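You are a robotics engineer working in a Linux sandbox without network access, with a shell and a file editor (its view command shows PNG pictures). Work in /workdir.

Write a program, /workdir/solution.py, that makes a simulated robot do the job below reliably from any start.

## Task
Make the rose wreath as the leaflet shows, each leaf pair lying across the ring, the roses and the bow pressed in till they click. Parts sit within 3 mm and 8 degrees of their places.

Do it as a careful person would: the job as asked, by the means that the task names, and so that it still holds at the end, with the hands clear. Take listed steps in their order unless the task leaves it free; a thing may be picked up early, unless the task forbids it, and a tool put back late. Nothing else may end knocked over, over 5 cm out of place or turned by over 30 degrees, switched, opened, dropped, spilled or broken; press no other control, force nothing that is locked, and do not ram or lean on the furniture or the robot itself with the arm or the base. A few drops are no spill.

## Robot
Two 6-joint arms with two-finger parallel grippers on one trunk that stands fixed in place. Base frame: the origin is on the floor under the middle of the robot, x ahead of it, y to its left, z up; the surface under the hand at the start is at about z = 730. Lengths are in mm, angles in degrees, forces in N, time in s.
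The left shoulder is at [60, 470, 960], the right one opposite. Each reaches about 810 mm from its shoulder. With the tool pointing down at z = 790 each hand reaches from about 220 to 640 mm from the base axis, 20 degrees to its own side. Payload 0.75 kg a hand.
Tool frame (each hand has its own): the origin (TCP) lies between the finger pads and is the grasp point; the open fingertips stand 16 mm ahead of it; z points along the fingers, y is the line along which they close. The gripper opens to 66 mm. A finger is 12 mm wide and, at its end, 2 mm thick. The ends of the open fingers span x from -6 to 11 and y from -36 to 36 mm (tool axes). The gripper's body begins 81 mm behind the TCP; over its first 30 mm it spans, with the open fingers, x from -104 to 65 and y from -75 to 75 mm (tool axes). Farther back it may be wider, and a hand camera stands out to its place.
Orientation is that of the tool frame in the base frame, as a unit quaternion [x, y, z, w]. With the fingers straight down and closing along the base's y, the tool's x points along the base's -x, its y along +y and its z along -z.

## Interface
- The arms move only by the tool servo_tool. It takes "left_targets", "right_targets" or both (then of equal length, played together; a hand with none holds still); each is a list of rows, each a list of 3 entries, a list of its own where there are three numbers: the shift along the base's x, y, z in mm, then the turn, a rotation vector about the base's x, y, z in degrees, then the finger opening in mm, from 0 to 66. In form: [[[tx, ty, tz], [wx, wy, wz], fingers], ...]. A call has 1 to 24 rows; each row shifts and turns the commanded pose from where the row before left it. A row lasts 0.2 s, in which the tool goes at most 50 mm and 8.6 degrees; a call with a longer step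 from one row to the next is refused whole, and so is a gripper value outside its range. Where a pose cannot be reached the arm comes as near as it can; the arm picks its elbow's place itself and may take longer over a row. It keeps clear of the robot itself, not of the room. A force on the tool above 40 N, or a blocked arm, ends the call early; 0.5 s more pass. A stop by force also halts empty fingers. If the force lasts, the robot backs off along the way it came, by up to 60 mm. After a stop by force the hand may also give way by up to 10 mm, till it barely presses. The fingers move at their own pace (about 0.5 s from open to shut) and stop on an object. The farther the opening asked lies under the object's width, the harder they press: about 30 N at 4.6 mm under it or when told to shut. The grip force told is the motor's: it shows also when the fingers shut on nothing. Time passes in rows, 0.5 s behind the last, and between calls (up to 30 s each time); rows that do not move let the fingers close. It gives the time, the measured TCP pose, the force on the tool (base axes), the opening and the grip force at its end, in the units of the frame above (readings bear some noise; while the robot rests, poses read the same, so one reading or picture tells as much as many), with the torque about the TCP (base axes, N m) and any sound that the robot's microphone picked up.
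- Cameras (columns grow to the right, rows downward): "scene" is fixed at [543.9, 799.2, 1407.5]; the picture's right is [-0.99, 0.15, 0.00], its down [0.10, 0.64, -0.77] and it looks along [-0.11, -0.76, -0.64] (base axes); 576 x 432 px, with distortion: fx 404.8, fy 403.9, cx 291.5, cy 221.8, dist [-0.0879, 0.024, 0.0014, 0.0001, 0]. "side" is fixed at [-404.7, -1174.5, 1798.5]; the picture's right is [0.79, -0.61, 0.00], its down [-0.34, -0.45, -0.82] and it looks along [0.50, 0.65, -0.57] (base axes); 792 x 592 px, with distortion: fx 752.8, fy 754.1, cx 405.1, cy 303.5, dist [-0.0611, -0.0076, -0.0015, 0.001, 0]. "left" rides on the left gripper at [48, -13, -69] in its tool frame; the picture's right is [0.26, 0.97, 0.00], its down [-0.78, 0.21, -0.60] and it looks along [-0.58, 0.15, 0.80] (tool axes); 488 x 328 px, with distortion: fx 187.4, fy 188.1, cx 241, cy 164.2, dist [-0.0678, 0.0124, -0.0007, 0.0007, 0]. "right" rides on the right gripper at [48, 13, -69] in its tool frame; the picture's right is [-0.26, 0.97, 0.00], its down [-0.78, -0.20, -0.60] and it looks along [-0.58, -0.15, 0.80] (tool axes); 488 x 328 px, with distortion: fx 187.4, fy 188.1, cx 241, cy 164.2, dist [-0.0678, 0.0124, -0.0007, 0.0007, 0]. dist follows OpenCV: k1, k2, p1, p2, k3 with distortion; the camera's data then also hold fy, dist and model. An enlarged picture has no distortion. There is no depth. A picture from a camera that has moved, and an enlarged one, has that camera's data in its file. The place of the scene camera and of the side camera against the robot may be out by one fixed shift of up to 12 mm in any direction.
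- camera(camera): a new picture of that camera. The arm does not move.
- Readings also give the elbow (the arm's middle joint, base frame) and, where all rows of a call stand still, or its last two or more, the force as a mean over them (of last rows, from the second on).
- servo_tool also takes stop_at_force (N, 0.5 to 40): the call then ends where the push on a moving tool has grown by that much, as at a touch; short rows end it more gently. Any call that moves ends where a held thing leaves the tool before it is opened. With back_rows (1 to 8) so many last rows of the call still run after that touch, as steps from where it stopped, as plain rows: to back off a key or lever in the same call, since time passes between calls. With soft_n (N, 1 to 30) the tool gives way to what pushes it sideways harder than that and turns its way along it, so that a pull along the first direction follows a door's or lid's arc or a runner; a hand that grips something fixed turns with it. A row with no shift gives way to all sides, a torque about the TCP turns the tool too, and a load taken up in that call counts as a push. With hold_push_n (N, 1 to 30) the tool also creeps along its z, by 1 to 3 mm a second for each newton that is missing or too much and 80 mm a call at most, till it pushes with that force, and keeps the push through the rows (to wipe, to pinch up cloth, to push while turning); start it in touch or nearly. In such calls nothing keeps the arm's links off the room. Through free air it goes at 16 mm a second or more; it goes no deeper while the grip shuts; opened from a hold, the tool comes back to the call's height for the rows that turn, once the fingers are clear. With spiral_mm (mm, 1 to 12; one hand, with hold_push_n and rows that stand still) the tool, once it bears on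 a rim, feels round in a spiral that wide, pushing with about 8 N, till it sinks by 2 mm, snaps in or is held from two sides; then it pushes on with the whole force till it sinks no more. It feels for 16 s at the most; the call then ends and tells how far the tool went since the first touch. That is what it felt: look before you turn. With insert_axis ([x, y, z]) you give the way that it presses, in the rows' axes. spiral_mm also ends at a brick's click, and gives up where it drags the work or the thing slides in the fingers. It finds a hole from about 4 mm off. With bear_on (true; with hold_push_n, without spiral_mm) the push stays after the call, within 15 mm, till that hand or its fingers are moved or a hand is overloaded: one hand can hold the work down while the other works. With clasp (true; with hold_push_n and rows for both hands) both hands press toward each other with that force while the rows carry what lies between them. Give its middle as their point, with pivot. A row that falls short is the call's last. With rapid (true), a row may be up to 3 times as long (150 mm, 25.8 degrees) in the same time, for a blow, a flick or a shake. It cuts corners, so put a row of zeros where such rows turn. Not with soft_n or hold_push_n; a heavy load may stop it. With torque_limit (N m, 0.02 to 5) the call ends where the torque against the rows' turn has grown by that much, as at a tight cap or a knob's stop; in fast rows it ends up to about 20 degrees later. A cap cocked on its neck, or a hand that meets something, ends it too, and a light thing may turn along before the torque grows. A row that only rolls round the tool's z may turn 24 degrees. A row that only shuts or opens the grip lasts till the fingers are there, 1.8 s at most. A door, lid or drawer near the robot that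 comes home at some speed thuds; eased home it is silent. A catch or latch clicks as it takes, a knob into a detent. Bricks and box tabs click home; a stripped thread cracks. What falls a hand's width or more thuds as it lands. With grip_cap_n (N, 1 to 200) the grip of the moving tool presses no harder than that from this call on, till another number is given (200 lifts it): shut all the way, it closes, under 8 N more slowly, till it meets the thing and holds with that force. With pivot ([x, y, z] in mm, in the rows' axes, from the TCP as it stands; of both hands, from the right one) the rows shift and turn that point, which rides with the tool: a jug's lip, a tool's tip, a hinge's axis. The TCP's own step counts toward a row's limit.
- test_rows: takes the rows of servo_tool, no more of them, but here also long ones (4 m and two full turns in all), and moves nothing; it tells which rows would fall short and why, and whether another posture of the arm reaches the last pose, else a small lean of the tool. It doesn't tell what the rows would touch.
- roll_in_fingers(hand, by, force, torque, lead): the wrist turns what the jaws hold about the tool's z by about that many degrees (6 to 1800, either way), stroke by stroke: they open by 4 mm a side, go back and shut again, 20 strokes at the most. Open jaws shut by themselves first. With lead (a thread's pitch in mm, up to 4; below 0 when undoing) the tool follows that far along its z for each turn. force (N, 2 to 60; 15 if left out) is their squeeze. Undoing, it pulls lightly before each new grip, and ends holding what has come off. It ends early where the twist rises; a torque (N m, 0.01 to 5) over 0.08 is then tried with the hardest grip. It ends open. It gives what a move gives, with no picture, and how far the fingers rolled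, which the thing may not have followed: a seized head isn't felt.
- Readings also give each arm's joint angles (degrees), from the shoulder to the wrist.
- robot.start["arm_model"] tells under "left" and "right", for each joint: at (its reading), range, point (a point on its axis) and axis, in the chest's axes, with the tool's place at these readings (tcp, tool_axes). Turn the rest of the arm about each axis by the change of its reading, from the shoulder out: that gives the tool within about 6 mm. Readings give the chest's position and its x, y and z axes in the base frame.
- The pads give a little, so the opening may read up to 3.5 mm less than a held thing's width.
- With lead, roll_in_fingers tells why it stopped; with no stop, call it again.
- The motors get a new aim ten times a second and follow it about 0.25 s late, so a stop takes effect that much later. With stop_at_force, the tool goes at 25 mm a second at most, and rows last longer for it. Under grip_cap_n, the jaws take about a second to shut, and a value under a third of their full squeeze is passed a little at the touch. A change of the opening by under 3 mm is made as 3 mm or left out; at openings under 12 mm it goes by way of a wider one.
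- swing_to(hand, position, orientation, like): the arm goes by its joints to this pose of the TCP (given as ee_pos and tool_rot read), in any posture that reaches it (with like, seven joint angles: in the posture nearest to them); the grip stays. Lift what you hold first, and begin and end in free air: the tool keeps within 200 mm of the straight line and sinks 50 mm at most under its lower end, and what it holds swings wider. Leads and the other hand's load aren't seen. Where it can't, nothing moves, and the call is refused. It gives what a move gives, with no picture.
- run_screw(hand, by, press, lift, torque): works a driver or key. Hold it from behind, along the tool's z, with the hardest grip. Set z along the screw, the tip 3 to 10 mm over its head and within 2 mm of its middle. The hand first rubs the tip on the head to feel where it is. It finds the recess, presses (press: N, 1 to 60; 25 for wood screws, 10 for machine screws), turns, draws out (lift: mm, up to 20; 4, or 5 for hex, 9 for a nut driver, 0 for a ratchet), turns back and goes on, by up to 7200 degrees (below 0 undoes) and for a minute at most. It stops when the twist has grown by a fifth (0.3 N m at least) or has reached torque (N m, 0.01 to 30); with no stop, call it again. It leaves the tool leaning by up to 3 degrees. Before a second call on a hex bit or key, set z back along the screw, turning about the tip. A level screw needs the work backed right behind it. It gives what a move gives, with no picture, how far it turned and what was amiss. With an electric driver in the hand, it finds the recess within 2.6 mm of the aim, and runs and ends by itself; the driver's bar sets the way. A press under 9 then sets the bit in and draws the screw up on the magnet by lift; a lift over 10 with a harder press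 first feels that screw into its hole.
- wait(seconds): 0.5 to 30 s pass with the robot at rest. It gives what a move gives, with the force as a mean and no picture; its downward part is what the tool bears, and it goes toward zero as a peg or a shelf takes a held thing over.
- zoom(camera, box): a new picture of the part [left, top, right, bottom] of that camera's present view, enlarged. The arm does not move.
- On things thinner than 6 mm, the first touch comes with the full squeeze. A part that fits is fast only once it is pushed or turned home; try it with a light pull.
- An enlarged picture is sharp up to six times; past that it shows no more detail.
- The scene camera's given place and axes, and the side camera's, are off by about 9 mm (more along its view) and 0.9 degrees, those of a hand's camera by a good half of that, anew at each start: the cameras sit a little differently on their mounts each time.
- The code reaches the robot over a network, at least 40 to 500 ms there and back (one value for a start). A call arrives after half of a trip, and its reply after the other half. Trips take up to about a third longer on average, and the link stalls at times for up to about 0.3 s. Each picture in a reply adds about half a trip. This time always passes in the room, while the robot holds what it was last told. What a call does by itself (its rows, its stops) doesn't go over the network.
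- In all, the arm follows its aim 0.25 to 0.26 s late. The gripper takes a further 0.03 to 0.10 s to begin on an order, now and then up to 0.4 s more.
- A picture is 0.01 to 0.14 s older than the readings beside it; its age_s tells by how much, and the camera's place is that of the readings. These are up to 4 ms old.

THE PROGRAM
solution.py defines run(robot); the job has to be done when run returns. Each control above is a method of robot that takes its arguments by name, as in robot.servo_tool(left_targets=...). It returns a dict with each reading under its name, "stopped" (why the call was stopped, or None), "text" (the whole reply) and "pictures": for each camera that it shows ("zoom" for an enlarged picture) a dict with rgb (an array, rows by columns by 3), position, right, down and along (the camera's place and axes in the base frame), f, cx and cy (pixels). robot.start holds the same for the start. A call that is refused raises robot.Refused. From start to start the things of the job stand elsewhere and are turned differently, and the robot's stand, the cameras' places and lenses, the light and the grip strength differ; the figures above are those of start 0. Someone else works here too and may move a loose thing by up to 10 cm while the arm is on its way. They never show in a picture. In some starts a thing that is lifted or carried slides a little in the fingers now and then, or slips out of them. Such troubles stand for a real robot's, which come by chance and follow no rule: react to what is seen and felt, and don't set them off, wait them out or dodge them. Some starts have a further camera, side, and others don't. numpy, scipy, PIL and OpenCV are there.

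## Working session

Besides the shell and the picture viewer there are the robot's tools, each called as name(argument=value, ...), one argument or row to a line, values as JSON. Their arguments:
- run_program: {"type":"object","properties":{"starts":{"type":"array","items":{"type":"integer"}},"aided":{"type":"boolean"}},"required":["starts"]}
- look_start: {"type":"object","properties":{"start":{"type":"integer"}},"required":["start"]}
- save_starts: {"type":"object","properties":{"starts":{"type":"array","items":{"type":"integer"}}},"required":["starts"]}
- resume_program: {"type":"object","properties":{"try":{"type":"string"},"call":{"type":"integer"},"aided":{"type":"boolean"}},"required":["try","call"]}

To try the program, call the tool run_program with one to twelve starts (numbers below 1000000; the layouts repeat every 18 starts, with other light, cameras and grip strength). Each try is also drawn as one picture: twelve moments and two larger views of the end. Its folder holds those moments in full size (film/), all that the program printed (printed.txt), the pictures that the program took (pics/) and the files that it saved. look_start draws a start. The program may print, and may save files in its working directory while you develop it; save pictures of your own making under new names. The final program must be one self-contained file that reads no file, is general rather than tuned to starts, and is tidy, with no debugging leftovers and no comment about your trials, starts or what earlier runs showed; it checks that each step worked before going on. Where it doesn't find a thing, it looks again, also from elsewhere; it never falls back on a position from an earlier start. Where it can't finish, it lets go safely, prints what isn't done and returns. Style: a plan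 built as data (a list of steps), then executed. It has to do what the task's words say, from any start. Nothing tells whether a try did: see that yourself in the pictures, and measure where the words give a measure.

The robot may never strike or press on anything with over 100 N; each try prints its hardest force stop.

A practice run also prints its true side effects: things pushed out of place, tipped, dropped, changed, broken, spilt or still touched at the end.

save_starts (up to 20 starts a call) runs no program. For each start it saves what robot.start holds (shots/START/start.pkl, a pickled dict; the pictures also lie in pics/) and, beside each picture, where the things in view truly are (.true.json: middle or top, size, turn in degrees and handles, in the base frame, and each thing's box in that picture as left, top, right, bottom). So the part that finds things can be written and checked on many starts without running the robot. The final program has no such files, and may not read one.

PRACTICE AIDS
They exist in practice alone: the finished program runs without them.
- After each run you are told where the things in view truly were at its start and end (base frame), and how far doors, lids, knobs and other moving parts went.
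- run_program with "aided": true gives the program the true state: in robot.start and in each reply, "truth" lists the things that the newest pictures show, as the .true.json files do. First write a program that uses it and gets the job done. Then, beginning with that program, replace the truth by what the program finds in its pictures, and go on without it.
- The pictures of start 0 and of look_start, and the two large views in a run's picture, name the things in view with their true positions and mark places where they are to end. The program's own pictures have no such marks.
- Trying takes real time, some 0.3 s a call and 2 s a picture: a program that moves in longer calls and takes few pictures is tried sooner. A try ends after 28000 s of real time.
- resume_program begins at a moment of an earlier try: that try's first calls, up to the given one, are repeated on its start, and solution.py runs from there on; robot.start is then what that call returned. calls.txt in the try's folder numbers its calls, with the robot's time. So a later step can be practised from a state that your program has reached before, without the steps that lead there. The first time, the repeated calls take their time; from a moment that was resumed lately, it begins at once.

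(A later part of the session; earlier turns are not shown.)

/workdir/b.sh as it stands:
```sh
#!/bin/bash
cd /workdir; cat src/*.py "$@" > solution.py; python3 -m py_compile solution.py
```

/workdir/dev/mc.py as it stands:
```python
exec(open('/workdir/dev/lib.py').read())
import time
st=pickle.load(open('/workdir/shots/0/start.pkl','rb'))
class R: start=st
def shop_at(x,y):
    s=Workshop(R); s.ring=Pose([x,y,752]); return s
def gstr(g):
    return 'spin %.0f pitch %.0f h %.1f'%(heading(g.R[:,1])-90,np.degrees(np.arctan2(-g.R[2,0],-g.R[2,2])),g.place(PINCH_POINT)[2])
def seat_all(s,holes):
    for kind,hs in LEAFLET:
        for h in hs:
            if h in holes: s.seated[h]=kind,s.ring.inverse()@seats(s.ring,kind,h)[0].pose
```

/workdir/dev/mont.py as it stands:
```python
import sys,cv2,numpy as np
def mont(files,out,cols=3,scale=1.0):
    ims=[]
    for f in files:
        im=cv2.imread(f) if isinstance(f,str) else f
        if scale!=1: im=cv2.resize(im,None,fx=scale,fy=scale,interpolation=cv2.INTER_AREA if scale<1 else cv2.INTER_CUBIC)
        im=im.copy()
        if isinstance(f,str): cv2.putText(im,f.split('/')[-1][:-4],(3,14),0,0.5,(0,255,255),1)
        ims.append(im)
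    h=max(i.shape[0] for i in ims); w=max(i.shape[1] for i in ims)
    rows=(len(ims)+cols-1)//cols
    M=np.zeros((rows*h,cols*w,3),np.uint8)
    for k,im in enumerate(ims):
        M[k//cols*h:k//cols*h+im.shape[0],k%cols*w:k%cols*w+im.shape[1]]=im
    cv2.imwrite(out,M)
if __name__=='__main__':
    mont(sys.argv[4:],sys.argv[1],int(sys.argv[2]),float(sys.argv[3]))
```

```bash
cd /workdir && for d in runs/040_start*; do echo "== $d"; grep -E "INJECT|CAL|ring \[|setback|Error|eyelet moved|lookout" $d/log.txt | cut -c1-150 | head -12; done
```

```text
== runs/040_start41
INJECT 8
  #10 ring [432.  100.1 752. ] off [13.   0.1  0. ]
  #34 CAL right yaw -0.06 miss 0.12 views 5 eyelets 32 [-1.6  0.   0.   5.3  0.7  3.2 15.1 -4.   0.7]
  #34 CAL right yaw -0.31 miss 0.12 views 7 eyelets 45 [-2.   0.   0.1  5.3  0.6  3.  11.7 -1.9  1.2]
  #61 CAL left yaw -0.31 miss 0.08 views 6 eyelets 28 [ 0.6 -0.1 -0.3 -3.1  0.2 -1.6 13.8  5.2 -1.2]
  #61 CAL left yaw -0.31 miss 0.08 views 8 eyelets 38 [ 0.7 -0.1 -0.4 -3.1  0.3 -1.4 13.1  4.9 -1.7]
  #94 lookout [-89.4 289.8 134.2] margin 7
  #97 eyelet moved [ 0.2 -1.2  0. ]
== runs/040_start43
INJECT -8
  #10 ring [508.9  48.3 752. ] off [-10.1  -1.7   0. ]
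  #34 CAL right yaw -0.30 miss 0.09 views 6 eyelets 35 [  0.6   0.4  -0.1  -2.9   0.4  -3.3 -10.5   1.9   0.5]
  #34 CAL right yaw 0.24 miss 0.09 views 6 eyelets 39 [ 0.9  0.4 -0.2 -2.9  0.4 -3.5 -7.8 -0.7 -0.6]
  #61 CAL left yaw 0.24 miss 0.16 views 8 eyelets 32 [ 0.2 -0.1 -0.  -0.5  1.2 -0.6 -7.5 -2.1 -1.5]
  #61 CAL left yaw 0.24 miss 0.17 views 8 eyelets 36 [ 0.3 -0.1 -0.  -0.5  1.1 -0.5 -8.3 -3.  -1.7]
  #98 lookout [-300.3   42.6  134.2] margin 35
  #101 eyelet moved [1.3 0.1 0. ]
== runs/040_start44
INJECT 0
  #10 ring [456.5   3.9 752. ] off [-12.5   3.9   0. ]
  #37 CAL right yaw 0.79 miss 0.10 views 8 eyelets 51 [ 0.5  0.1 -0.4  0.7  0.2  0.7 -7.2 -2.8 -0.6]
  #37 CAL right yaw 0.83 miss 0.10 views 8 eyelets 52 [ 0.6  0.1 -0.3  0.7  0.2  0.7 -6.9 -3.  -0.5]
  #64 CAL left yaw 0.83 miss 0.10 views 7 eyelets 49 [ -0.3   0.   -0.4   3.1  -0.7  -0.1 -23.1  -3.6  -3.3]
  #64 CAL left yaw 0.83 miss 0.11 views 8 eyelets 56 [ -0.2   0.   -0.3   3.1  -0.8  -0.1 -23.   -3.9  -2.6]
  #100 lookout [ -8.  303.2 134.2] margin 24
  #103 eyelet moved [ 0.6 -2.4  0. ]
== runs/040_start46
INJECT 0
  #10 ring [531.  -51.4 752. ] off [12.  -1.4  0. ]
  #37 CAL right yaw 0.06 miss 0.10 views 6 eyelets 41 [-1.3 -0.  -0.   3.6 -0.6  0.7  7.9 -3.1 -0.6]
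  #37 CAL right yaw 0.05 miss 0.11 views 8 eyelets 54 [-1.3  0.   0.1  3.5 -0.7  0.7  8.3 -2.8  0.9]
  #57 CAL left yaw 0.05 miss 0.10 views 6 eyelets 37 [ 0.2 -0.1 -0.3 -0.8  1.2  1.4 13.7 -0.3 -2.7]
  #57 CAL left yaw 0.05 miss 0.10 views 6 eyelets 35 [ 0.2 -0.  -0.4 -0.8  1.2  1.4 14.1  0.1 -2.7]
  #92 lookout [-279.4 -117.9  134.2] margin 20
  #95 eyelet moved [1.4 1.  0. ]
== runs/040_start48
INJECT 0
  #10 ring [500.8 -47.5 752. ] off [-18.2   2.5   0. ]
  #37 CAL right yaw 0.63 miss 0.12 views 7 eyelets 45 [ 1.1  0.   0.2 -2.5  1.5 -5.2 -9.5  0.9 -0.8]
  #37 CAL right yaw 0.62 miss 0.11 views 8 eyelets 56 [ 1.2  0.1  0.1 -2.5  1.5 -5.2 -9.5  0.7 -1.2]
  #61 CAL left yaw 0.62 miss 0.14 views 5 eyelets 23 [  0.2  -0.   -0.6   1.2   2.1   0.  -18.7  -2.   -5.7]
  #61 CAL left yaw 0.62 miss 0.13 views 6 eyelets 28 [  0.2  -0.   -0.6   1.2   2.   -0.  -18.9  -2.   -5. ]
  #95 lookout [-240.8  184.3  134.2] margin 8
  #98 eyelet moved [ 1.1 -0.7  0. ]
== runs/040_start49
INJECT 0
  #10 ring [468.6  -0.9 752. ] off [-0.4 -0.9  0. ]
  #37 CAL right yaw 0.06 miss 0.14 views 6 eyelets 28 [-0.4 -0.2 -0.   1.1  1.2 -5.1  2.2 -0.7 -0.8]
  #37 CAL right yaw 0.06 miss 0.12 views 6 eyelets 27 [-0.4 -0.2 -0.1  1.1  1.2 -5.1  2.1 -0.8 -1. ]
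  #64 CAL left yaw 0.06 miss 0.13 views 6 eyelets 20 [-0.4 -0.  -0.4  1.3 -0.8 -4.7 -5.2 -1.  -1.9]
  #64 CAL left yaw 0.06 miss 0.09 views 7 eyelets 24 [-0.3 -0.1 -0.5  1.3 -0.6 -4.6 -5.6 -1.4 -4.1]
  #99 lookout [-243.6  180.6  134.2] margin 6
  #102 eyelet moved [ 1.2 -0.4  0. ]
== runs/040_start51
INJECT 8
  #10 ring [480.8 -99.4 752. ] off [11.8  0.6  0. ]
  #37 CAL right yaw 0.31 miss 0.08 views 6 eyelets 36 [-0.5 -0.1 -0.5  2.6 -0.1  1.7 11.3 -3.6 -1.3]
  #37 CAL right yaw 0.00 miss 0.09 views 8 eyelets 46 [-0.9  0.  -0.5  2.5 -0.1  1.5  8.6 -0.9 -1.6]
  #57 CAL left yaw 0.00 miss 0.09 views 4 eyelets 21 [ 1.4 -0.1 -0.1 -4.4  0.5 -1.9 13.   3.8 -1.2]
  #57 CAL left yaw 0.00 miss 0.08 views 6 eyelets 31 [ 1.4 -0.2  0.1 -4.4  0.4 -1.9 13.4  4.2 -1.3]
  #89 lookout [-299.3   48.7  134.2] margin 37
  #92 eyelet moved [-1.8 -0.   0. ]
  #102 eyelet moved [0.8 0.2 0. ]
  #108 eyelet moved [ 0.2 -0.3  0. ]
== runs/040_start52
INJECT 0
  #10 ring [520.6  53.1 752. ] off [1.6 3.1 0. ]
  #34 CAL right yaw 0.01 miss 0.10 views 6 eyelets 41 [-0.5 -0.1  0.1  2.   0.3  1.4  4.1  0.9 -0.3]
  #34 CAL right yaw 0.02 miss 0.09 views 7 eyelets 47 [-0.5 -0.2  0.1  2.   0.4  1.3  4.3  1.  -0.5]
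  #61 CAL left yaw 0.02 miss 0.09 views 5 eyelets 35 [ 0.5 -0.3 -0.  -2.3 -0.3  0.2  1.2  7.  -2. ]
  #61 CAL left yaw 0.02 miss 0.09 views 8 eyelets 52 [ 0.7 -0.4  0.  -2.3 -0.3  0.3  0.7  6.2 -1.2]
  #95 lookout [-178.3  245.4  134.2] margin 11
  #98 eyelet moved [ 1.9 -2.6  0. ]
  #104 eyelet moved [0. 0. 0.]
```

```bash
cd /workdir && grep -vE "settle|bring" runs/040_start49/log.txt | sed -n '9,60p' | cut -c1-200
```

```text
  #64 CAL left yaw 0.06 miss 0.13 views 6 eyelets 20 [-0.4 -0.  -0.4  1.3 -0.8 -4.7 -5.2 -1.  -1.9]
  #64 CAL left yaw 0.06 miss 0.09 views 7 eyelets 24 [-0.3 -0.1 -0.5  1.3 -0.6 -4.6 -5.6 -1.4 -4.1]
set leaf pair 1 of 7
  #78 survey [('leaf', [296.0, -272.0], 0.73), ('leaf', [350.0, -340.0], 0.96), ('leaf', [413.0, -341.0], 0.97), ('leaf', [462.0, -215.0], 1.27), ('leaf', [516.0, -387.0], 1.06), ('leaf', [576.0, -221
  #84 recognise 0.91 tip [ 472.1 -225.9  740. ] c [ 472.3 -225.9  756.5] yaw 90.0 tilt 0.5 TRUE leaf [ 472.6 -225.9  755. ] yaw -90.0 tilt 0
  #84 route 3.51 right hole 0 spin -150 pitch -35 h 25.5 roll 0 picklean 35 margins 21 5 [568.6  -0.8 739. ] tilt 0 w 13  
  #89 refine 0.91 d [-0.1 -0.3 -1.3] tip [ 472.  -225.9  738.8] c [ 472.2 -226.1  755.3] yaw 89.8 tilt 0.9 TRUE leaf [ 472.6 -225.9  755. ] yaw -90.0 tilt 0
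  #95 sight f 0.69 0.70 g 6.7 sq 0.05 dheld [ 2.8 -0.  -0. ] [ 1.5  2.1 -3.1] off [0. 0. 0.] tip [ 470.4 -224.4  793.8] c [ 470.8 -225.2  810.3] yaw 93.2 tilt 3.0 TRUE leaf [ 471.6 -225.9  811. ] yaw 
  #99 sight f 0.82 g 6.6 sq 0.02 dheld [-0.5 -0.  -0.3] [ 1.  -1.6 -1.3] off [0. 0. 0.] tip [565.2  -2.8 787.3] c [565.7  -2.5 803.8] yaw 1.9 tilt 2.0 TRUE leaf [566.6  -2.9 804. ] yaw -173.0 tilt 4
  #99 lookout [-243.6  180.6  134.2] margin 6
  #102 eyelet moved [ 1.2 -0.4  0. ]
  #103 sight f 0.91 g 6.6 sq 0.02 dheld [-0.3  0.6 -2. ] [ 1.7 -1.8 -2.1] off [1.3 0.6 0.7] rel [-4.8 -0.9  8.8] rot [-0.7  2.1  3.2] F [0.4 0.5 1.8] [565.6  -2.9 775. ] yaw -174.0 tilt 3
  #107 sight f 0.79 g 6.6 sq 0.03 dheld [ 0.1  0.4 -0.4] [-0.  -0.2 -0.8] off [ 0.7  0.7 -0.9] rel [-1.5  0.8 -6.8] rot [-0.3  0.   1.4] F [-0.5 -1.1  1.6] [568.6  -0.9 761. ] yaw -176.0 tilt 1
  #108 twist 0.0 sink 2.7 [567.8   0.6 742.9] F [-0.9 -1.2  2.1]
  #112 refine 0.89 d [-2.   0.6 -0.5] tip [567.3  -1.2 739.5] c [567.2  -1.3 756. ] yaw 26.5 tilt 0.5 TRUE leaf [568.6  -0.9 755. ] yaw -153.0 tilt 0
  #119 refine 0.89 d [-0.1  0.1 -0.3] tip [567.2  -1.  739.2] c [567.   -1.2 755.7] yaw 26.6 tilt 0.7 TRUE leaf [568.6  -0.9 755. ] yaw -153.0 tilt 0
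  #126 refine 0.92 d [ 0.6  0.5 -0.2] tip [567.7  -0.6 739.1] c [567.6  -0.7 755.6] yaw 26.7 tilt 0.6 TRUE leaf [568.6  -0.9 755. ] yaw -153.0 tilt 0
  #129 PUSHED -20.0 right cost 3.5 lean 35 wing 73 spin 15 open 44->23 used -0.0 goal 6.5
  #130 refine 0.91 d [ 0.5 -0.8  0.1] tip [568.2  -1.3 739.1] c [568.1  -1.4 755.6] yaw 23.6 tilt 0.6 TRUE leaf [569.6  -1.9 755. ] yaw -156.0 tilt 0
  #135 refine 0.89 d [-0.2  0.  -0.1] tip [568.   -1.2 739.1] c [567.9  -1.4 755.6] yaw 23.6 tilt 0.8 TRUE leaf [569.6  -1.9 755. ] yaw -156.0 tilt 0
  #142 refine 0.91 d [ 0.2 -0.  -0.3] tip [568.2  -1.2 738.8] c [568.1  -1.4 755.3] yaw 23.6 tilt 0.7 TRUE leaf [569.6  -1.9 755. ] yaw -156.0 tilt 0
  #145 PUSHED -20.0 right cost 4.0 lean 35 wing 73 spin 15 open 44->23 used 0.4 goal 3.6
  #146 refine 0.89 d [-0.1 -2.   0.3] tip [568.1  -3.3 739.1] c [567.9  -3.4 755.6] yaw 10.1 tilt 0.7 TRUE leaf [569.6  -3.9 755. ] yaw -170.0 tilt 0
  #154 refine 0.85 d [ 0.7  0.1 -0.2] tip [568.8  -3.2 738.9] c [568.6  -3.3 755.4] yaw 10.5 tilt 0.8 TRUE leaf [569.6  -3.9 755. ] yaw -170.0 tilt 0
  #158 refine 0.85 d [ 0.3  0.1 -0.1] tip [569.2  -3.1 738.8] c [569.   -3.3 755.3] yaw 10.5 tilt 0.9 TRUE leaf [569.6  -3.9 755. ] yaw -170.0 tilt 0
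  #161 PUSHED -11.4 left cost 4.2 lean 35 wing 73 spin -15 open 40->23 used -1.1 goal -1.4
  #162 refine 0.86 d [ 0.6  0.4 -0.4] tip [569.8  -2.6 738.4] c [569.5  -2.8 754.9] yaw 5.2 tilt 1.0 TRUE leaf [569.6  -2.9 755. ] yaw -175.0 tilt 0
  #170 refine 0.92 d [-0.8 -0.2  0.6] tip [568.9  -2.8 739. ] c [568.7  -3.  755.5] yaw 4.7 tilt 1.1 TRUE leaf [569.6  -2.9 755. ] yaw -175.0 tilt 0
  #173 refine 0.90 d [ 0.   0.1 -0.1] tip [568.9  -2.7 738.9] c [568.7  -2.9 755.4] yaw 4.7 tilt 1.0 TRUE leaf [569.6  -2.9 755. ] yaw -175.0 tilt 0
  #176 PUSHED -6.1 right cost 5.4 lean 30 wing 75 spin 15 open 36->23 used 0.5 goal -0.9
  #177 refine 0.92 d [ 0.  -0.6  0.3] tip [568.9  -3.3 739.2] c [568.7  -3.5 755.7] yaw -3.5 tilt 0.9 TRUE leaf [569.6  -3.9 755. ] yaw 177.0 tilt 0
take the hands clear
the wreath is made
END calls 180 robot time 289.6 real 192 cpu 11
```

```bash
cd /workdir && ./b.sh && mkdir -p tmp/src_ctx10b && cp src/*.py tmp/src_ctx10b/ && cp solution.py tmp/final_candidate1.py && wc -l solution.py && grep -nE "open\(|pickle|truth|imwrite|TODO|start [0-9]|trial" solution.py; grep -n "print(" solution.py
```

```text
2124 solution.py
1158:            print(f"  a view is left out: {trouble}")
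2104:        print(f"  setback: {trouble}")
2112:        print(name)
2119:            print("not done: " + "; ".join(step[0] for step in plan[number:]))
2122:        print(f"not done: no click was heard from the parts in holes {shop.unclicked()}")
2124:        print("the wreath is made")
```

run_program(
  starts=[1008,1009,1010,1011,1012,1013,1014,1015,1016],
)

```text
start 1008: the program ran to its end; ended at 1398 s after 815 calls; force stops 0; side effects: none; picture: runs/041_start1008/film.png
truly, at the start (base frame, mm): leaf pair middle [381.0, -189.0, 745.0], turned 33.0 degrees; leaf pair middle [593.0, -223.0, 752.0], turned 122.0 degrees; leaf pair middle [473.0, -225.0, 755.0], turned -90.0 degrees; leaf pair middle [535.0, -225.0, 755.0], turned -90.0 degrees; leaf pair middle [378.0, -376.0, 752.0], turned 96.0 degrees; leaf pair middle [496.0, -418.0, 746.0], turned -13.0 degrees; leaf pair middle [548.0, -360.0, 752.0], turned 12.0 degrees; ribbon bow middle [541.0, 198.0, 747.0], turned 152.0 degrees; pink rose middle [364.0, 354.0, 759.0], turned -90.0 degrees; red rose middle [578.0, 372.0, 756.0], turned -16.0 degrees; pink rose middle [499.0, 443.0, 750.0], turned -116.0 degrees; pink rose middle [364.0, 274.0, 759.0], turned -90.0 degrees; red rose middle [401.0, 448.0, 750.0], turned 36.0 degrees; pink rose middle [578.0, 275.0, 756.0], turned 130.0 degrees; wreath project board middle [464.0, 0.0, 741.0], turned -90.0 degrees; wreath ring middle [483.0, 0.0, 744.0], turned -90.0 degrees
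truly, at the end (base frame, mm): leaf pair middle [536.0, -75.0, 755.0], turned -49.0 degrees; leaf pair middle [377.0, 39.0, 755.0], turned 156.0 degrees; leaf pair middle [570.0, 5.0, 755.0], turned -178.0 degrees; leaf pair middle [443.0, 97.0, 755.0], turned -76.0 degrees; leaf pair middle [382.0, -48.0, 755.0], turned 27.0 degrees; leaf pair middle [528.0, 81.0, 755.0], turned 52.0 degrees; leaf pair middle [453.0, -99.0, 755.0], turned 78.0 degrees; ribbon bow middle [356.0, -5.0, 757.0], turned -89.0 degrees; pink rose middle [404.0, 75.0, 759.0], turned 7.0 degrees; red rose middle [487.0, 99.0, 759.0], turned 90.0 degrees; pink rose middle [562.0, -39.0, 759.0], turned -52.0 degrees; pink rose middle [558.0, 49.0, 759.0], turned 48.0 degrees; red rose middle [496.0, -95.0, 759.0], turned 96.0 degrees; pink rose middle [411.0, -80.0, 759.0], turned 62.0 degrees
clear the view
find the ring
calibrate the right arm
calibrate the left arm
set leaf pair 1 of 7
set leaf pair 2 of 7
set leaf pair 3 of 7
set leaf pair 4 of 7
set leaf pair 5 of 7
set leaf pair 6 of 7
set leaf pair 7 of 7
check the wreath after the leaf pair
set pink rose 1 of 4
set pink rose 2 of 4
set pink rose 3 of 4
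set pink rose 4 of 4
set red rose 1 of 2
set red rose 2 of 2
set bow 1 of 1
check the wreath after the bow
take the hands clear
the wreath is made

start 1009: the program ran to its end; ended at 1425 s after 855 calls; force stops 0; side effects: none; picture: runs/041_start1009/film.png
truly, at the start (base frame, mm): leaf pair middle [298.0, -243.0, 745.0], turned -148.0 degrees; leaf pair middle [237.0, -305.0, 746.0], turned 98.0 degrees; leaf pair middle [519.0, -416.0, 752.0], turned -164.0 degrees; leaf pair middle [525.0, -331.0, 752.0], turned 146.0 degrees; leaf pair middle [429.0, -493.0, 746.0], turned 102.0 degrees; leaf pair middle [317.0, -493.0, 746.0], turned -168.0 degrees; leaf pair middle [365.0, -350.0, 752.0], turned -130.0 degrees; ribbon bow middle [280.0, 129.0, 747.0], turned -113.0 degrees; pink rose middle [305.0, 388.0, 750.0], turned 134.0 degrees; red rose middle [386.0, 368.0, 744.0], turned 24.0 degrees; pink rose middle [325.0, 269.0, 756.0], turned 44.0 degrees; pink rose middle [520.0, 391.0, 750.0], turned 93.0 degrees; red rose middle [399.0, 224.0, 759.0], turned -90.0 degrees; pink rose middle [526.0, 227.0, 756.0], turned 156.0 degrees; wreath ring middle [433.0, -50.0, 744.0], turned -90.0 degrees; wreath project board middle [414.0, -50.0, 741.0], turned -90.0 degrees
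truly, at the end (base frame, mm): leaf pair middle [485.0, 26.0, 755.0], turned 49.0 degrees; leaf pair middle [477.0, -131.0, 755.0], turned -53.0 degrees; leaf pair middle [331.0, -1.0, 755.0], turned -27.0 degrees; leaf pair middle [519.0, -54.0, 755.0], turned 178.0 degrees; leaf pair middle [391.0, -145.0, 755.0], turned -104.0 degrees; leaf pair middle [327.0, -87.0, 755.0], turned 21.0 degrees; leaf pair middle [402.0, 49.0, 755.0], turned 100.0 degrees; ribbon bow middle [305.0, -43.0, 757.0], turned -95.0 degrees; pink rose middle [361.0, 32.0, 759.0], turned -54.0 degrees; red rose middle [436.0, -148.0, 759.0], turned -86.0 degrees; pink rose middle [511.0, -11.0, 759.0], turned -90.0 degrees; pink rose middle [506.0, -97.0, 759.0], turned 170.0 degrees; red rose middle [446.0, 48.0, 759.0], turned 19.0 degrees; pink rose middle [353.0, -123.0, 759.0], turned 75.0 degrees; wreath ring middle [432.0, -50.0, 744.0], turned -93.0 degrees
clear the view
find the ring
calibrate the right arm
calibrate the left arm
set leaf pair 1 of 7
set leaf pair 2 of 7
set leaf pair 3 of 7
set leaf pair 4 of 7
set leaf pair 5 of 7
set leaf pair 6 of 7
set leaf pair 7 of 7
check the wreath after the leaf pair
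set pink rose 1 of 4
set pink rose 2 of 4
set pink rose 3 of 4
set pink rose 4 of 4
set red rose 1 of 2
set red rose 2 of 2
set bow 1 of 1
check the wreath after the bow
take the hands clear
the wreath is made

start 1010: the program ran to its end; ended at 1435 s after 870 calls; force stops 0; side effects: none; picture: runs/041_start1010/film.png
truly, at the start (base frame, mm): leaf pair middle [364.0, -293.0, 752.0], turned 84.0 degrees; leaf pair middle [461.0, -275.0, 755.0], turned -90.0 degrees; leaf pair middle [523.0, -275.0, 755.0], turned -90.0 degrees; leaf pair middle [619.0, -284.0, 752.0], turned -114.0 degrees; leaf pair middle [399.0, -390.0, 755.0], turned -90.0 degrees; leaf pair middle [436.0, -490.0, 746.0], turned -116.0 degrees; leaf pair middle [585.0, -415.0, 752.0], turned -58.0 degrees; ribbon bow middle [458.0, 132.0, 747.0], turned 44.0 degrees; pink rose middle [638.0, 391.0, 750.0], turned 140.0 degrees; red rose middle [404.0, 368.0, 750.0], turned 72.0 degrees; pink rose middle [499.0, 367.0, 750.0], turned -38.0 degrees; pink rose middle [422.0, 264.0, 756.0], turned 165.0 degrees; red rose middle [499.0, 225.0, 759.0], turned -90.0 degrees; pink rose middle [627.0, 276.0, 756.0], turned 60.0 degrees; wreath project board middle [514.0, -50.0, 741.0], turned -90.0 degrees; wreath ring middle [533.0, -50.0, 744.0], turned -90.0 degrees
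truly, at the end (base frame, mm): leaf pair middle [495.0, -147.0, 755.0], turned -103.0 degrees; leaf pair middle [580.0, -128.0, 755.0], turned 125.0 degrees; leaf pair middle [496.0, 48.0, 755.0], turned -79.0 degrees; leaf pair middle [428.0, -6.0, 755.0], turned -25.0 degrees; leaf pair middle [427.0, -92.0, 755.0], turned -154.0 degrees; leaf pair middle [579.0, 29.0, 755.0], turned -128.0 degrees; leaf pair middle [618.0, -50.0, 755.0], turned 0.0 degrees; ribbon bow middle [403.0, -49.0, 757.0], turned -91.0 degrees; pink rose middle [607.0, -93.0, 759.0], turned -134.0 degrees; red rose middle [540.0, -147.0, 759.0], turned -54.0 degrees; pink rose middle [608.0, -6.0, 759.0], turned 29.0 degrees; pink rose middle [456.0, -127.0, 759.0], turned 14.0 degrees; red rose middle [540.0, 48.0, 759.0], turned -60.0 degrees; pink rose middle [456.0, 29.0, 759.0], turned 14.0 degrees
clear the view
find the ring
calibrate the right arm
calibrate the left arm
set leaf pair 1 of 7
set leaf pair 2 of 7
set leaf pair 3 of 7
set leaf pair 4 of 7
set leaf pair 5 of 7
set leaf pair 6 of 7
set leaf pair 7 of 7
check the wreath after the leaf pair
set pink rose 1 of 4
set pink rose 2 of 4
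set pink rose 3 of 4
set pink rose 4 of 4
set red rose 1 of 2
set red rose 2 of 2
set bow 1 of 1
  setback: the bow sits too far askew in the fingers
check the wreath after the bow
take the hands clear
the wreath is made

start 1011: the program ran to its end; ended at 1872 s after 1077 calls; force stops 0; side effects: none; picture: runs/041_start1011/film.png
truly, at the start (base frame, mm): leaf pair middle [309.0, -333.0, 743.0], turned 79.0 degrees; leaf pair middle [411.0, -225.0, 755.0], turned -90.0 degrees; leaf pair middle [381.0, -449.0, 746.0], turned 63.0 degrees; leaf pair middle [561.0, -278.0, 752.0], turned 78.0 degrees; leaf pair middle [349.0, -340.0, 755.0], turned -90.0 degrees; leaf pair middle [411.0, -340.0, 755.0], turned -90.0 degrees; leaf pair middle [465.0, -419.0, 746.0], turned 79.0 degrees; ribbon bow middle [350.0, 200.0, 756.0], turned -90.0 degrees; pink rose middle [415.0, 394.0, 756.0], turned -36.0 degrees; red rose middle [585.0, 356.0, 756.0], turned -163.0 degrees; pink rose middle [585.0, 442.0, 750.0], turned -31.0 degrees; pink rose middle [485.0, 433.0, 750.0], turned 177.0 degrees; red rose middle [449.0, 274.0, 759.0], turned -90.0 degrees; pink rose middle [588.0, 272.0, 756.0], turned -147.0 degrees; wreath ring middle [483.0, 0.0, 744.0], turned -90.0 degrees; wreath project board middle [464.0, 0.0, 741.0], turned -90.0 degrees
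truly, at the end (base frame, mm): leaf pair middle [438.0, -97.0, 755.0], turned 75.0 degrees; leaf pair middle [565.0, -6.0, 755.0], turned -2.0 degrees; leaf pair middle [531.0, 74.0, 755.0], turned 49.0 degrees; leaf pair middle [447.0, 98.0, 755.0], turned 101.0 degrees; leaf pair middle [376.0, 47.0, 755.0], turned 151.0 degrees; leaf pair middle [524.0, -82.0, 755.0], turned 126.0 degrees; leaf pair middle [373.0, -40.0, 755.0], turned 20.0 degrees; ribbon bow middle [351.0, 4.0, 757.0], turned -89.0 degrees; pink rose middle [399.0, -76.0, 759.0], turned -1.0 degrees; red rose middle [482.0, -98.0, 759.0], turned 85.0 degrees; pink rose middle [553.0, -49.0, 759.0], turned -49.0 degrees; pink rose middle [406.0, 80.0, 759.0], turned -64.0 degrees; red rose middle [492.0, 96.0, 759.0], turned 16.0 degrees; pink rose middle [556.0, 38.0, 759.0], turned 162.0 degrees
clear the view
find the ring
calibrate the right arm
calibrate the left arm
set leaf pair 1 of 7
set leaf pair 2 of 7
set leaf pair 3 of 7
set leaf pair 4 of 7
set leaf pair 5 of 7
set leaf pair 6 of 7
set leaf pair 7 of 7
check the wreath after the leaf pair
set pink rose 1 of 4
set pink rose 2 of 4
set pink rose 3 of 4
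  setback: the pink rose is no longer where it was set
set pink rose 4 of 4
set red rose 1 of 2
set red rose 2 of 2
set bow 1 of 1
check the wreath after the bow
take the hands clear
the wreath is made

start 1012: the program ran to its end; ended at 1704 s after 1075 calls; force stops 0; side effects: none; picture: runs/041_start1012/film.png
truly, at the start (base frame, mm): leaf pair middle [399.0, -125.0, 755.0], turned -90.0 degrees; leaf pair middle [360.0, -225.0, 752.0], turned -94.0 degrees; leaf pair middle [472.0, -100.0, 752.0], turned -48.0 degrees; leaf pair middle [630.0, -160.0, 752.0], turned -148.0 degrees; leaf pair middle [415.0, -271.0, 752.0], turned -95.0 degrees; leaf pair middle [461.0, -240.0, 755.0], turned -90.0 degrees; leaf pair middle [571.0, -283.0, 752.0], turned -154.0 degrees; ribbon bow middle [501.0, 298.0, 747.0], turned 106.0 degrees; pink rose middle [394.0, 415.0, 756.0], turned 38.0 degrees; red rose middle [499.0, 454.0, 759.0], turned -90.0 degrees; pink rose middle [640.0, 520.0, 750.0], turned 82.0 degrees; pink rose middle [496.0, 547.0, 750.0], turned -73.0 degrees; red rose middle [499.0, 374.0, 759.0], turned -90.0 degrees; pink rose middle [416.0, 536.0, 750.0], turned -44.0 degrees; wreath project board middle [514.0, 100.0, 741.0], turned -90.0 degrees; wreath ring middle [533.0, 100.0, 744.0], turned -90.0 degrees
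truly, at the end (base frame, mm): leaf pair middle [581.0, 180.0, 755.0], turned -129.0 degrees; leaf pair middle [620.0, 102.0, 755.0], turned -2.0 degrees; leaf pair middle [430.0, 58.0, 755.0], turned 29.0 degrees; leaf pair middle [499.0, 4.0, 755.0], turned -105.0 degrees; leaf pair middle [429.0, 144.0, 755.0], turned -27.0 degrees; leaf pair middle [497.0, 199.0, 755.0], turned 103.0 degrees; leaf pair middle [583.0, 24.0, 755.0], turned -50.0 degrees; ribbon bow middle [406.0, 101.0, 757.0], turned -90.0 degrees; pink rose middle [610.0, 59.0, 759.0], turned 54.0 degrees; red rose middle [542.0, 199.0, 759.0], turned 2.0 degrees; pink rose middle [610.0, 146.0, 759.0], turned 57.0 degrees; pink rose middle [458.0, 24.0, 759.0], turned 15.0 degrees; red rose middle [543.0, 5.0, 759.0], turned 30.0 degrees; pink rose middle [457.0, 180.0, 759.0], turned 94.0 degrees
clear the view
find the ring
calibrate the right arm
calibrate the left arm
set leaf pair 1 of 7
set leaf pair 2 of 7
set leaf pair 3 of 7
set leaf pair 4 of 7
set leaf pair 5 of 7
set leaf pair 6 of 7
set leaf pair 7 of 7
check the wreath after the leaf pair
set pink rose 1 of 4
set pink rose 2 of 4
set pink rose 3 of 4
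set pink rose 4 of 4
set red rose 1 of 2
  setback: the red rose is not in hole 11
  setback: the left hand stays 5 mm off its aim
  setback: the left hand stays 4 mm off its aim
set red rose 2 of 2
set bow 1 of 1
check the wreath after the bow
take the hands clear
the wreath is made

start 1013: the program ran to its end; ended at 1809 s after 999 calls; force stops 0; side effects: none; picture: runs/041_start1013/film.png
truly, at the start (base frame, mm): leaf pair middle [277.0, -111.0, 752.0], turned 102.0 degrees; leaf pair middle [454.0, -152.0, 749.0], turned 66.0 degrees; leaf pair middle [538.0, -203.0, 752.0], turned 169.0 degrees; leaf pair middle [519.0, -126.0, 752.0], turned -126.0 degrees; leaf pair middle [341.0, -344.0, 746.0], turned -173.0 degrees; leaf pair middle [320.0, -265.0, 752.0], turned -143.0 degrees; leaf pair middle [481.0, -283.0, 752.0], turned -23.0 degrees; ribbon bow middle [431.0, 274.0, 747.0], turned 67.0 degrees; pink rose middle [314.0, 454.0, 759.0], turned -90.0 degrees; red rose middle [341.0, 544.0, 750.0], turned 138.0 degrees; pink rose middle [448.0, 519.0, 750.0], turned 131.0 degrees; pink rose middle [314.0, 374.0, 759.0], turned -90.0 degrees; red rose middle [399.0, 374.0, 759.0], turned -90.0 degrees; pink rose middle [484.0, 374.0, 759.0], turned -90.0 degrees; wreath ring middle [433.0, 100.0, 744.0], turned -90.0 degrees; wreath project board middle [414.0, 100.0, 741.0], turned -90.0 degrees
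truly, at the end (base frame, mm): leaf pair middle [482.0, 24.0, 755.0], turned 130.0 degrees; leaf pair middle [328.0, 55.0, 755.0], turned -154.0 degrees; leaf pair middle [397.0, 2.0, 755.0], turned -102.0 degrees; leaf pair middle [327.0, 142.0, 755.0], turned -24.0 degrees; leaf pair middle [518.0, 103.0, 755.0], turned -2.0 degrees; leaf pair middle [478.0, 180.0, 755.0], turned -128.0 degrees; leaf pair middle [393.0, 198.0, 755.0], turned -75.0 degrees; ribbon bow middle [303.0, 98.0, 757.0], turned -89.0 degrees; pink rose middle [356.0, 21.0, 759.0], turned -169.0 degrees; red rose middle [437.0, 198.0, 759.0], turned -110.0 degrees; pink rose middle [354.0, 177.0, 759.0], turned -66.0 degrees; pink rose middle [507.0, 146.0, 759.0], turned -26.0 degrees; red rose middle [443.0, 4.0, 759.0], turned 16.0 degrees; pink rose middle [509.0, 60.0, 759.0], turned 21.0 degrees; wreath project board middle [414.0, 100.0, 741.0], turned -90.0 degrees; wreath ring middle [431.0, 101.0, 744.0], turned -89.0 degrees
clear the view
find the ring
calibrate the right arm
calibrate the left arm
set leaf pair 1 of 7
set leaf pair 2 of 7
  setback: the leaf pair is no longer where it was seen
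set leaf pair 3 of 7
set leaf pair 4 of 7
set leaf pair 5 of 7
set leaf pair 6 of 7
set leaf pair 7 of 7
check the wreath after the leaf pair
set pink rose 1 of 4
set pink rose 2 of 4
set pink rose 3 of 4
set pink rose 4 of 4
  setback: the pink rose could not be brought to its place: stopped in row 7 (left hand): the held thing left the tool; the commanded pose is now the measured one
set red rose 1 of 2
set red rose 2 of 2
set bow 1 of 1
check the wreath after the bow
take the hands clear
the wreath is made

start 1014: the program ran to its end; ended at 2930 s after 1591 calls; force stops 0; side effects: none; picture: runs/041_start1014/film.png
truly, at the start (base frame, mm): leaf pair middle [371.0, -207.0, 752.0], turned -16.0 degrees; leaf pair middle [362.0, -392.0, 746.0], turned 8.0 degrees; leaf pair middle [523.0, -175.0, 755.0], turned -90.0 degrees; leaf pair middle [608.0, -221.0, 752.0], turned 51.0 degrees; leaf pair middle [556.0, -315.0, 752.0], turned 103.0 degrees; leaf pair middle [461.0, -290.0, 755.0], turned -90.0 degrees; leaf pair middle [470.0, -382.0, 746.0], turned 167.0 degrees; ribbon bow middle [482.0, 251.0, 747.0], turned -135.0 degrees; pink rose middle [394.0, 462.0, 750.0], turned -119.0 degrees; red rose middle [499.0, 404.0, 759.0], turned -90.0 degrees; pink rose middle [638.0, 465.0, 750.0], turned -120.0 degrees; pink rose middle [409.0, 358.0, 756.0], turned -60.0 degrees; red rose middle [524.0, 495.0, 750.0], turned 85.0 degrees; pink rose middle [639.0, 394.0, 756.0], turned 88.0 degrees; wreath ring middle [533.0, 50.0, 744.0], turned -90.0 degrees; wreath project board middle [514.0, 50.0, 741.0], turned -90.0 degrees
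truly, at the end (base frame, mm): leaf pair middle [498.0, -49.0, 755.0], turned -104.0 degrees; leaf pair middle [618.0, 52.0, 755.0], turned 179.0 degrees; leaf pair middle [582.0, -27.0, 755.0], turned -51.0 degrees; leaf pair middle [428.0, 91.0, 755.0], turned 153.0 degrees; leaf pair middle [579.0, 129.0, 755.0], turned 50.0 degrees; leaf pair middle [429.0, 4.0, 755.0], turned 26.0 degrees; leaf pair middle [494.0, 147.0, 755.0], turned 102.0 degrees; ribbon bow middle [482.0, 251.0, 747.0], turned -135.0 degrees; pink rose middle [458.0, -30.0, 759.0], turned -33.0 degrees; red rose middle [539.0, 148.0, 759.0], turned 30.0 degrees; pink rose middle [609.0, 8.0, 759.0], turned -82.0 degrees; pink rose middle [607.0, 95.0, 759.0], turned 169.0 degrees; red rose middle [642.0, 112.0, 754.0], turned 144.0 degrees; pink rose middle [454.0, 126.0, 759.0], turned 171.0 degrees
clear the view
find the ring
calibrate the right arm
calibrate the left arm
set leaf pair 1 of 7
set leaf pair 2 of 7
set leaf pair 3 of 7
set leaf pair 4 of 7
set leaf pair 5 of 7
set leaf pair 6 of 7
  setback: the leaf pair got away from the closing fingers
set leaf pair 7 of 7
  setback: the leaf pair got away from the closing fingers
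check the wreath after the leaf pair
set pink rose 1 of 4
set pink rose 2 of 4
  setback: the left arm did not get there: stopped in row 6 (left hand): the held thing left the tool; the commanded pose is now the measured one
set pink rose 3 of 4
set pink rose 4 of 4
  setback: the left hand stays 4 mm off its aim
set red rose 1 of 2
set red rose 2 of 2
  setback: the left arm did not get there: stopped in row 21 (left hand): the held thing left the tool; the commanded pose is now the measured one
  setback: neither hand can take the red rose as it lies
  setback: neither hand can take the red rose as it lies
  setback: there is no red rose where one was expected
  setback: neither hand can take the red rose as it lies
  setback: neither hand can take the red rose as it lies
  setback: neither hand can take the red rose as it lies
  setback: neither hand can take the red rose as it lies
  setback: neither hand can take the red rose as it lies
  setback: neither hand can take the red rose as it lies
  setback: neither hand can take the red rose as it lies
  setback: neither hand can take the red rose as it lies
not done: set red rose 2 of 2; set bow 1 of 1; check the wreath after the bow; take the hands clear

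start 1015: the program ran to its end; ended at 2059 s after 1042 calls; force stops 0; side effects: none; picture: runs/041_start1015/film.png
truly, at the start (base frame, mm): leaf pair middle [372.0, -378.0, 746.0], turned 160.0 degrees; leaf pair middle [409.0, -207.0, 745.0], turned 148.0 degrees; leaf pair middle [523.0, -175.0, 755.0], turned -90.0 degrees; leaf pair middle [647.0, -210.0, 752.0], turned 12.0 degrees; leaf pair middle [399.0, -290.0, 755.0], turned -90.0 degrees; leaf pair middle [476.0, -365.0, 746.0], turned 5.0 degrees; leaf pair middle [567.0, -308.0, 752.0], turned -120.0 degrees; ribbon bow middle [606.0, 230.0, 747.0], turned 142.0 degrees; pink rose middle [418.0, 468.0, 750.0], turned 9.0 degrees; red rose middle [499.0, 404.0, 759.0], turned -90.0 degrees; pink rose middle [632.0, 444.0, 747.0], turned 179.0 degrees; pink rose middle [636.0, 387.0, 756.0], turned -164.0 degrees; red rose middle [499.0, 324.0, 759.0], turned -90.0 degrees; pink rose middle [528.0, 500.0, 750.0], turned 57.0 degrees; wreath ring middle [533.0, 50.0, 744.0], turned -90.0 degrees; wreath project board middle [514.0, 50.0, 741.0], turned -90.0 degrees
truly, at the end (base frame, mm): leaf pair middle [493.0, 146.0, 755.0], turned -73.0 degrees; leaf pair middle [427.0, 89.0, 755.0], turned -23.0 degrees; leaf pair middle [584.0, -26.0, 755.0], turned -52.0 degrees; leaf pair middle [499.0, -48.0, 755.0], turned 77.0 degrees; leaf pair middle [430.0, 3.0, 755.0], turned -154.0 degrees; leaf pair middle [619.0, 53.0, 755.0], turned 7.0 degrees; leaf pair middle [578.0, 130.0, 755.0], turned 52.0 degrees; ribbon bow middle [404.0, 45.0, 757.0], turned -88.0 degrees; pink rose middle [611.0, 10.0, 759.0], turned -18.0 degrees; red rose middle [545.0, -48.0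, 759.0], turned -84.0 degrees; pink rose middle [459.0, -31.0, 759.0], turned -136.0 degrees; pink rose middle [607.0, 97.0, 759.0], turned 98.0 degrees; red rose middle [537.0, 148.0, 759.0], turned 99.0 degrees; pink rose middle [453.0, 126.0, 759.0], turned 130.0 degrees
clear the view
find the ring
calibrate the right arm
calibrate the left arm
set leaf pair 1 of 7
set leaf pair 2 of 7
set leaf pair 3 of 7
set leaf pair 4 of 7
set leaf pair 5 of 7
set leaf pair 6 of 7
set leaf pair 7 of 7
check the wreath after the leaf pair
set pink rose 1 of 4
set pink rose 2 of 4
set pink rose 3 of 4
  setback: the pink rose got away from the closing fingers
set pink rose 4 of 4
set red rose 1 of 2
set red rose 2 of 2
set bow 1 of 1
  setback: the bow sits too far askew in the fingers
check the wreath after the bow
take the hands clear
the wreath is made

start 1016: the program ran to its end; ended at 1621 s after 917 calls; force stops 0; side effects: none; picture: runs/041_start1016/film.png
truly, at the start (base frame, mm): leaf pair middle [286.0, -310.0, 739.0], turned -94.0 degrees; leaf pair middle [470.0, -192.0, 745.0], turned 162.0 degrees; leaf pair middle [593.0, -314.0, 752.0], turned 103.0 degrees; leaf pair middle [535.0, -225.0, 755.0], turned -90.0 degrees; leaf pair middle [352.0, -438.0, 746.0], turned 24.0 degrees; leaf pair middle [487.0, -309.0, 745.0], turned 147.0 degrees; leaf pair middle [529.0, -398.0, 743.0], turned -156.0 degrees; ribbon bow middle [418.0, 172.0, 747.0], turned 180.0 degrees; pink rose middle [364.0, 354.0, 759.0], turned -90.0 degrees; red rose middle [445.0, 415.0, 750.0], turned 172.0 degrees; pink rose middle [523.0, 439.0, 750.0], turned 13.0 degrees; pink rose middle [372.0, 433.0, 750.0], turned -99.0 degrees; red rose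 middle [449.0, 274.0, 759.0], turned -90.0 degrees; pink rose middle [587.0, 317.0, 756.0], turned 90.0 degrees; wreath ring middle [483.0, 0.0, 744.0], turned -90.0 degrees; wreath project board middle [464.0, 0.0, 741.0], turned -90.0 degrees
truly, at the end (base frame, mm): leaf pair middle [379.0, -40.0, 755.0], turned -156.0 degrees; leaf pair middle [445.0, -96.0, 755.0], turned 77.0 degrees; leaf pair middle [450.0, 99.0, 755.0], turned 101.0 degrees; leaf pair middle [569.0, -1.0, 755.0], turned -1.0 degrees; leaf pair middle [534.0, 79.0, 755.0], turned -129.0 degrees; leaf pair middle [530.0, -78.0, 755.0], turned 128.0 degrees; leaf pair middle [380.0, 47.0, 755.0], turned 153.0 degrees; ribbon bow middle [355.0, 4.0, 757.0], turned -90.0 degrees; pink rose middle [404.0, -75.0, 759.0], turned 158.0 degrees; red rose middle [489.0, -96.0, 759.0], turned 150.0 degrees; pink rose middle [408.0, 81.0, 759.0], turned -133.0 degrees; pink rose middle [559.0, -44.0, 759.0], turned -54.0 degrees; red rose middle [494.0, 99.0, 759.0], turned 17.0 degrees; pink rose middle [561.0, 43.0, 759.0], turned 13.0 degrees
clear the view
find the ring
calibrate the right arm
calibrate the left arm
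set leaf pair 1 of 7
set leaf pair 2 of 7
set leaf pair 3 of 7
set leaf pair 4 of 7
set leaf pair 5 of 7
set leaf pair 6 of 7
set leaf pair 7 of 7
check the wreath after the leaf pair
set pink rose 1 of 4
set pink rose 2 of 4
set pink rose 3 of 4
set pink rose 4 of 4
set red rose 1 of 2
set red rose 2 of 2
  setback: the red rose is no longer where it was seen
set bow 1 of 1
check the wreath after the bow
take the hands clear
the wreath is made
```

```bash
cd /workdir && ls runs/041_start1014/pics | tail -45 | grep png | tr '\n' ' '; grep -n "held thing" runs/041_start1014/calls.txt | cut -c1-200; tail -5 runs/041_start1014/calls.txt | cut -c1-200; cat dev/mc2.py
```

```text
916_zoom.png 924_zoom.png 929_zoom.png 932_zoom.png 933_zoom.png 936_zoom.png 937_zoom.png 939_zoom.png 940_zoom.png 943_zoom.png 944_zoom.png 946_zoom.png 947_zoom.png 952_zoom.png 958_zoom.png 972_zoom.png 976_zoom.png 978_zoom.png 982_zoom.png 990_zoom.png 994_zoom.png 997_zoom.png 998_zoom.png 1587 2924.8 s servo_tool
1588 2925.1 s zoom
1589 2927.3 s servo_tool
1590 2927.5 s zoom
1591 2930.1 s servo_tool
exec(open('/workdir/dev/mc.py').read())
RESTS={LEAF:[(65,90),(65,90),(65,90),(47,90),(123,90),(95,90),(160,0)],PINK_ROSE:[(55,0),(55,36),(55,18),(165,0)],BOW:[(23,90),(23,90),(41,-7),(41,-173),(67,-90),(180,0)]}
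PRE={LEAF:(0,2,4,12),PINK_ROSE:(0,2,4,6,8,10,12,1,9),BOW:(0,1,2,3,4,5,6,8,9,10,11,12,13)}
def raw_relief(s):
    w=Relief.widen; Relief.widen=lambda self,m:self
    r=s.relief(); Relief.widen=w; return r
def random_case(rng,kind):
    xy=[(469,0),(419,-50),(519,-50),(519,100),(419,100),(519,50),(469,-100)][rng.integers(7)]
    s=shop_at(*xy); seat_all(s,PRE[kind]); raw=raw_relief(s)
    while True:
        y=rng.uniform(-450,130) if kind is LEAF else rng.uniform(-130,450)
        at=s.ring.place([rng.uniform(-170,140),y,-16]); rest=RESTS[kind][rng.integers(len(RESTS[kind]))]
        R=about_z(rng.uniform(0,360))@leaning(*rest); d=circle(1,rng.uniform(0,360))[0]
        for k in range(40):
            p=at+k*1.0*d; l=s.ring.local(p); p[2]=736 if abs(l[1])<402 and -167<l[0]<157 else 730
            pose=resting(kind,p,R)
            if raw.gap(pose.place(kind.mesh.surface))>-0.6: return s,pose,rest,k>0
```

View /workdir/runs/041_start1014/film.png

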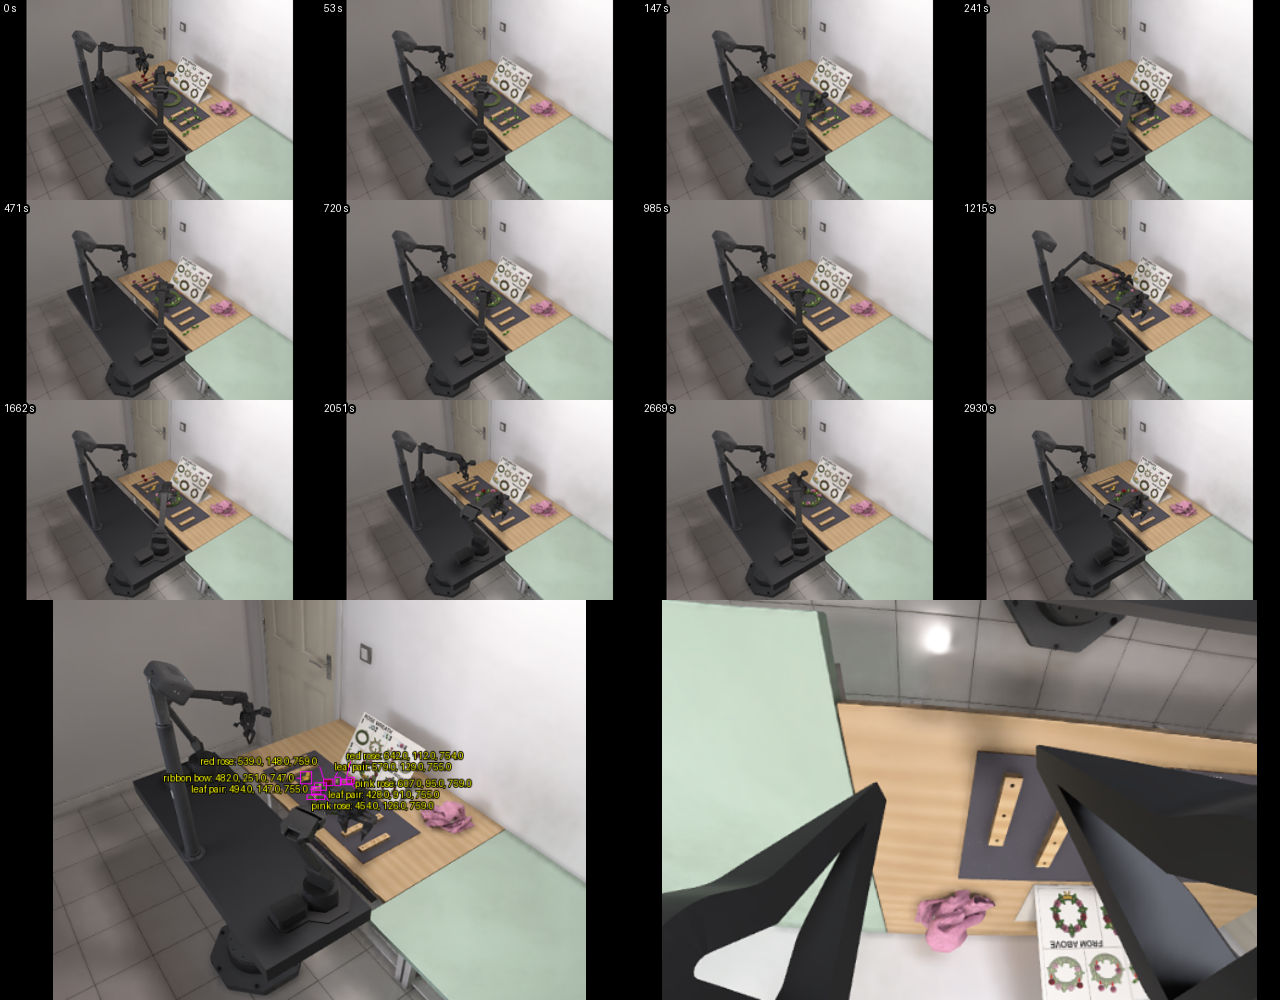

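```bash
cd /workdir && ls runs/041_start1014/pics/*.png | sed 's/.*\///' | sort -n | tail -18 | tr '\n' ' '; F=$(ls runs/041_start1014/pics/*.png | awk -F/ '{print $NF}' | sort -n | tail -17 | head -9 | sed 's/^/runs\/041_start1014\/pics\//'); python3 dev/mont.py tmp/m.png 3 0.9 $F
```

```text
1623_zoom.png 1625_zoom.png 1628_zoom.png 1630_zoom.png 1632_zoom.png 1636_zoom.png 1639_zoom.png 1642_zoom.png 1644_zoom.png 1646_zoom.png 1648_zoom.png 1650_zoom.png 1653_zoom.png 1655_zoom.png 1657_zoom.png 1660_zoom.png 1662_zoom.png 1664_zoom.png 
```

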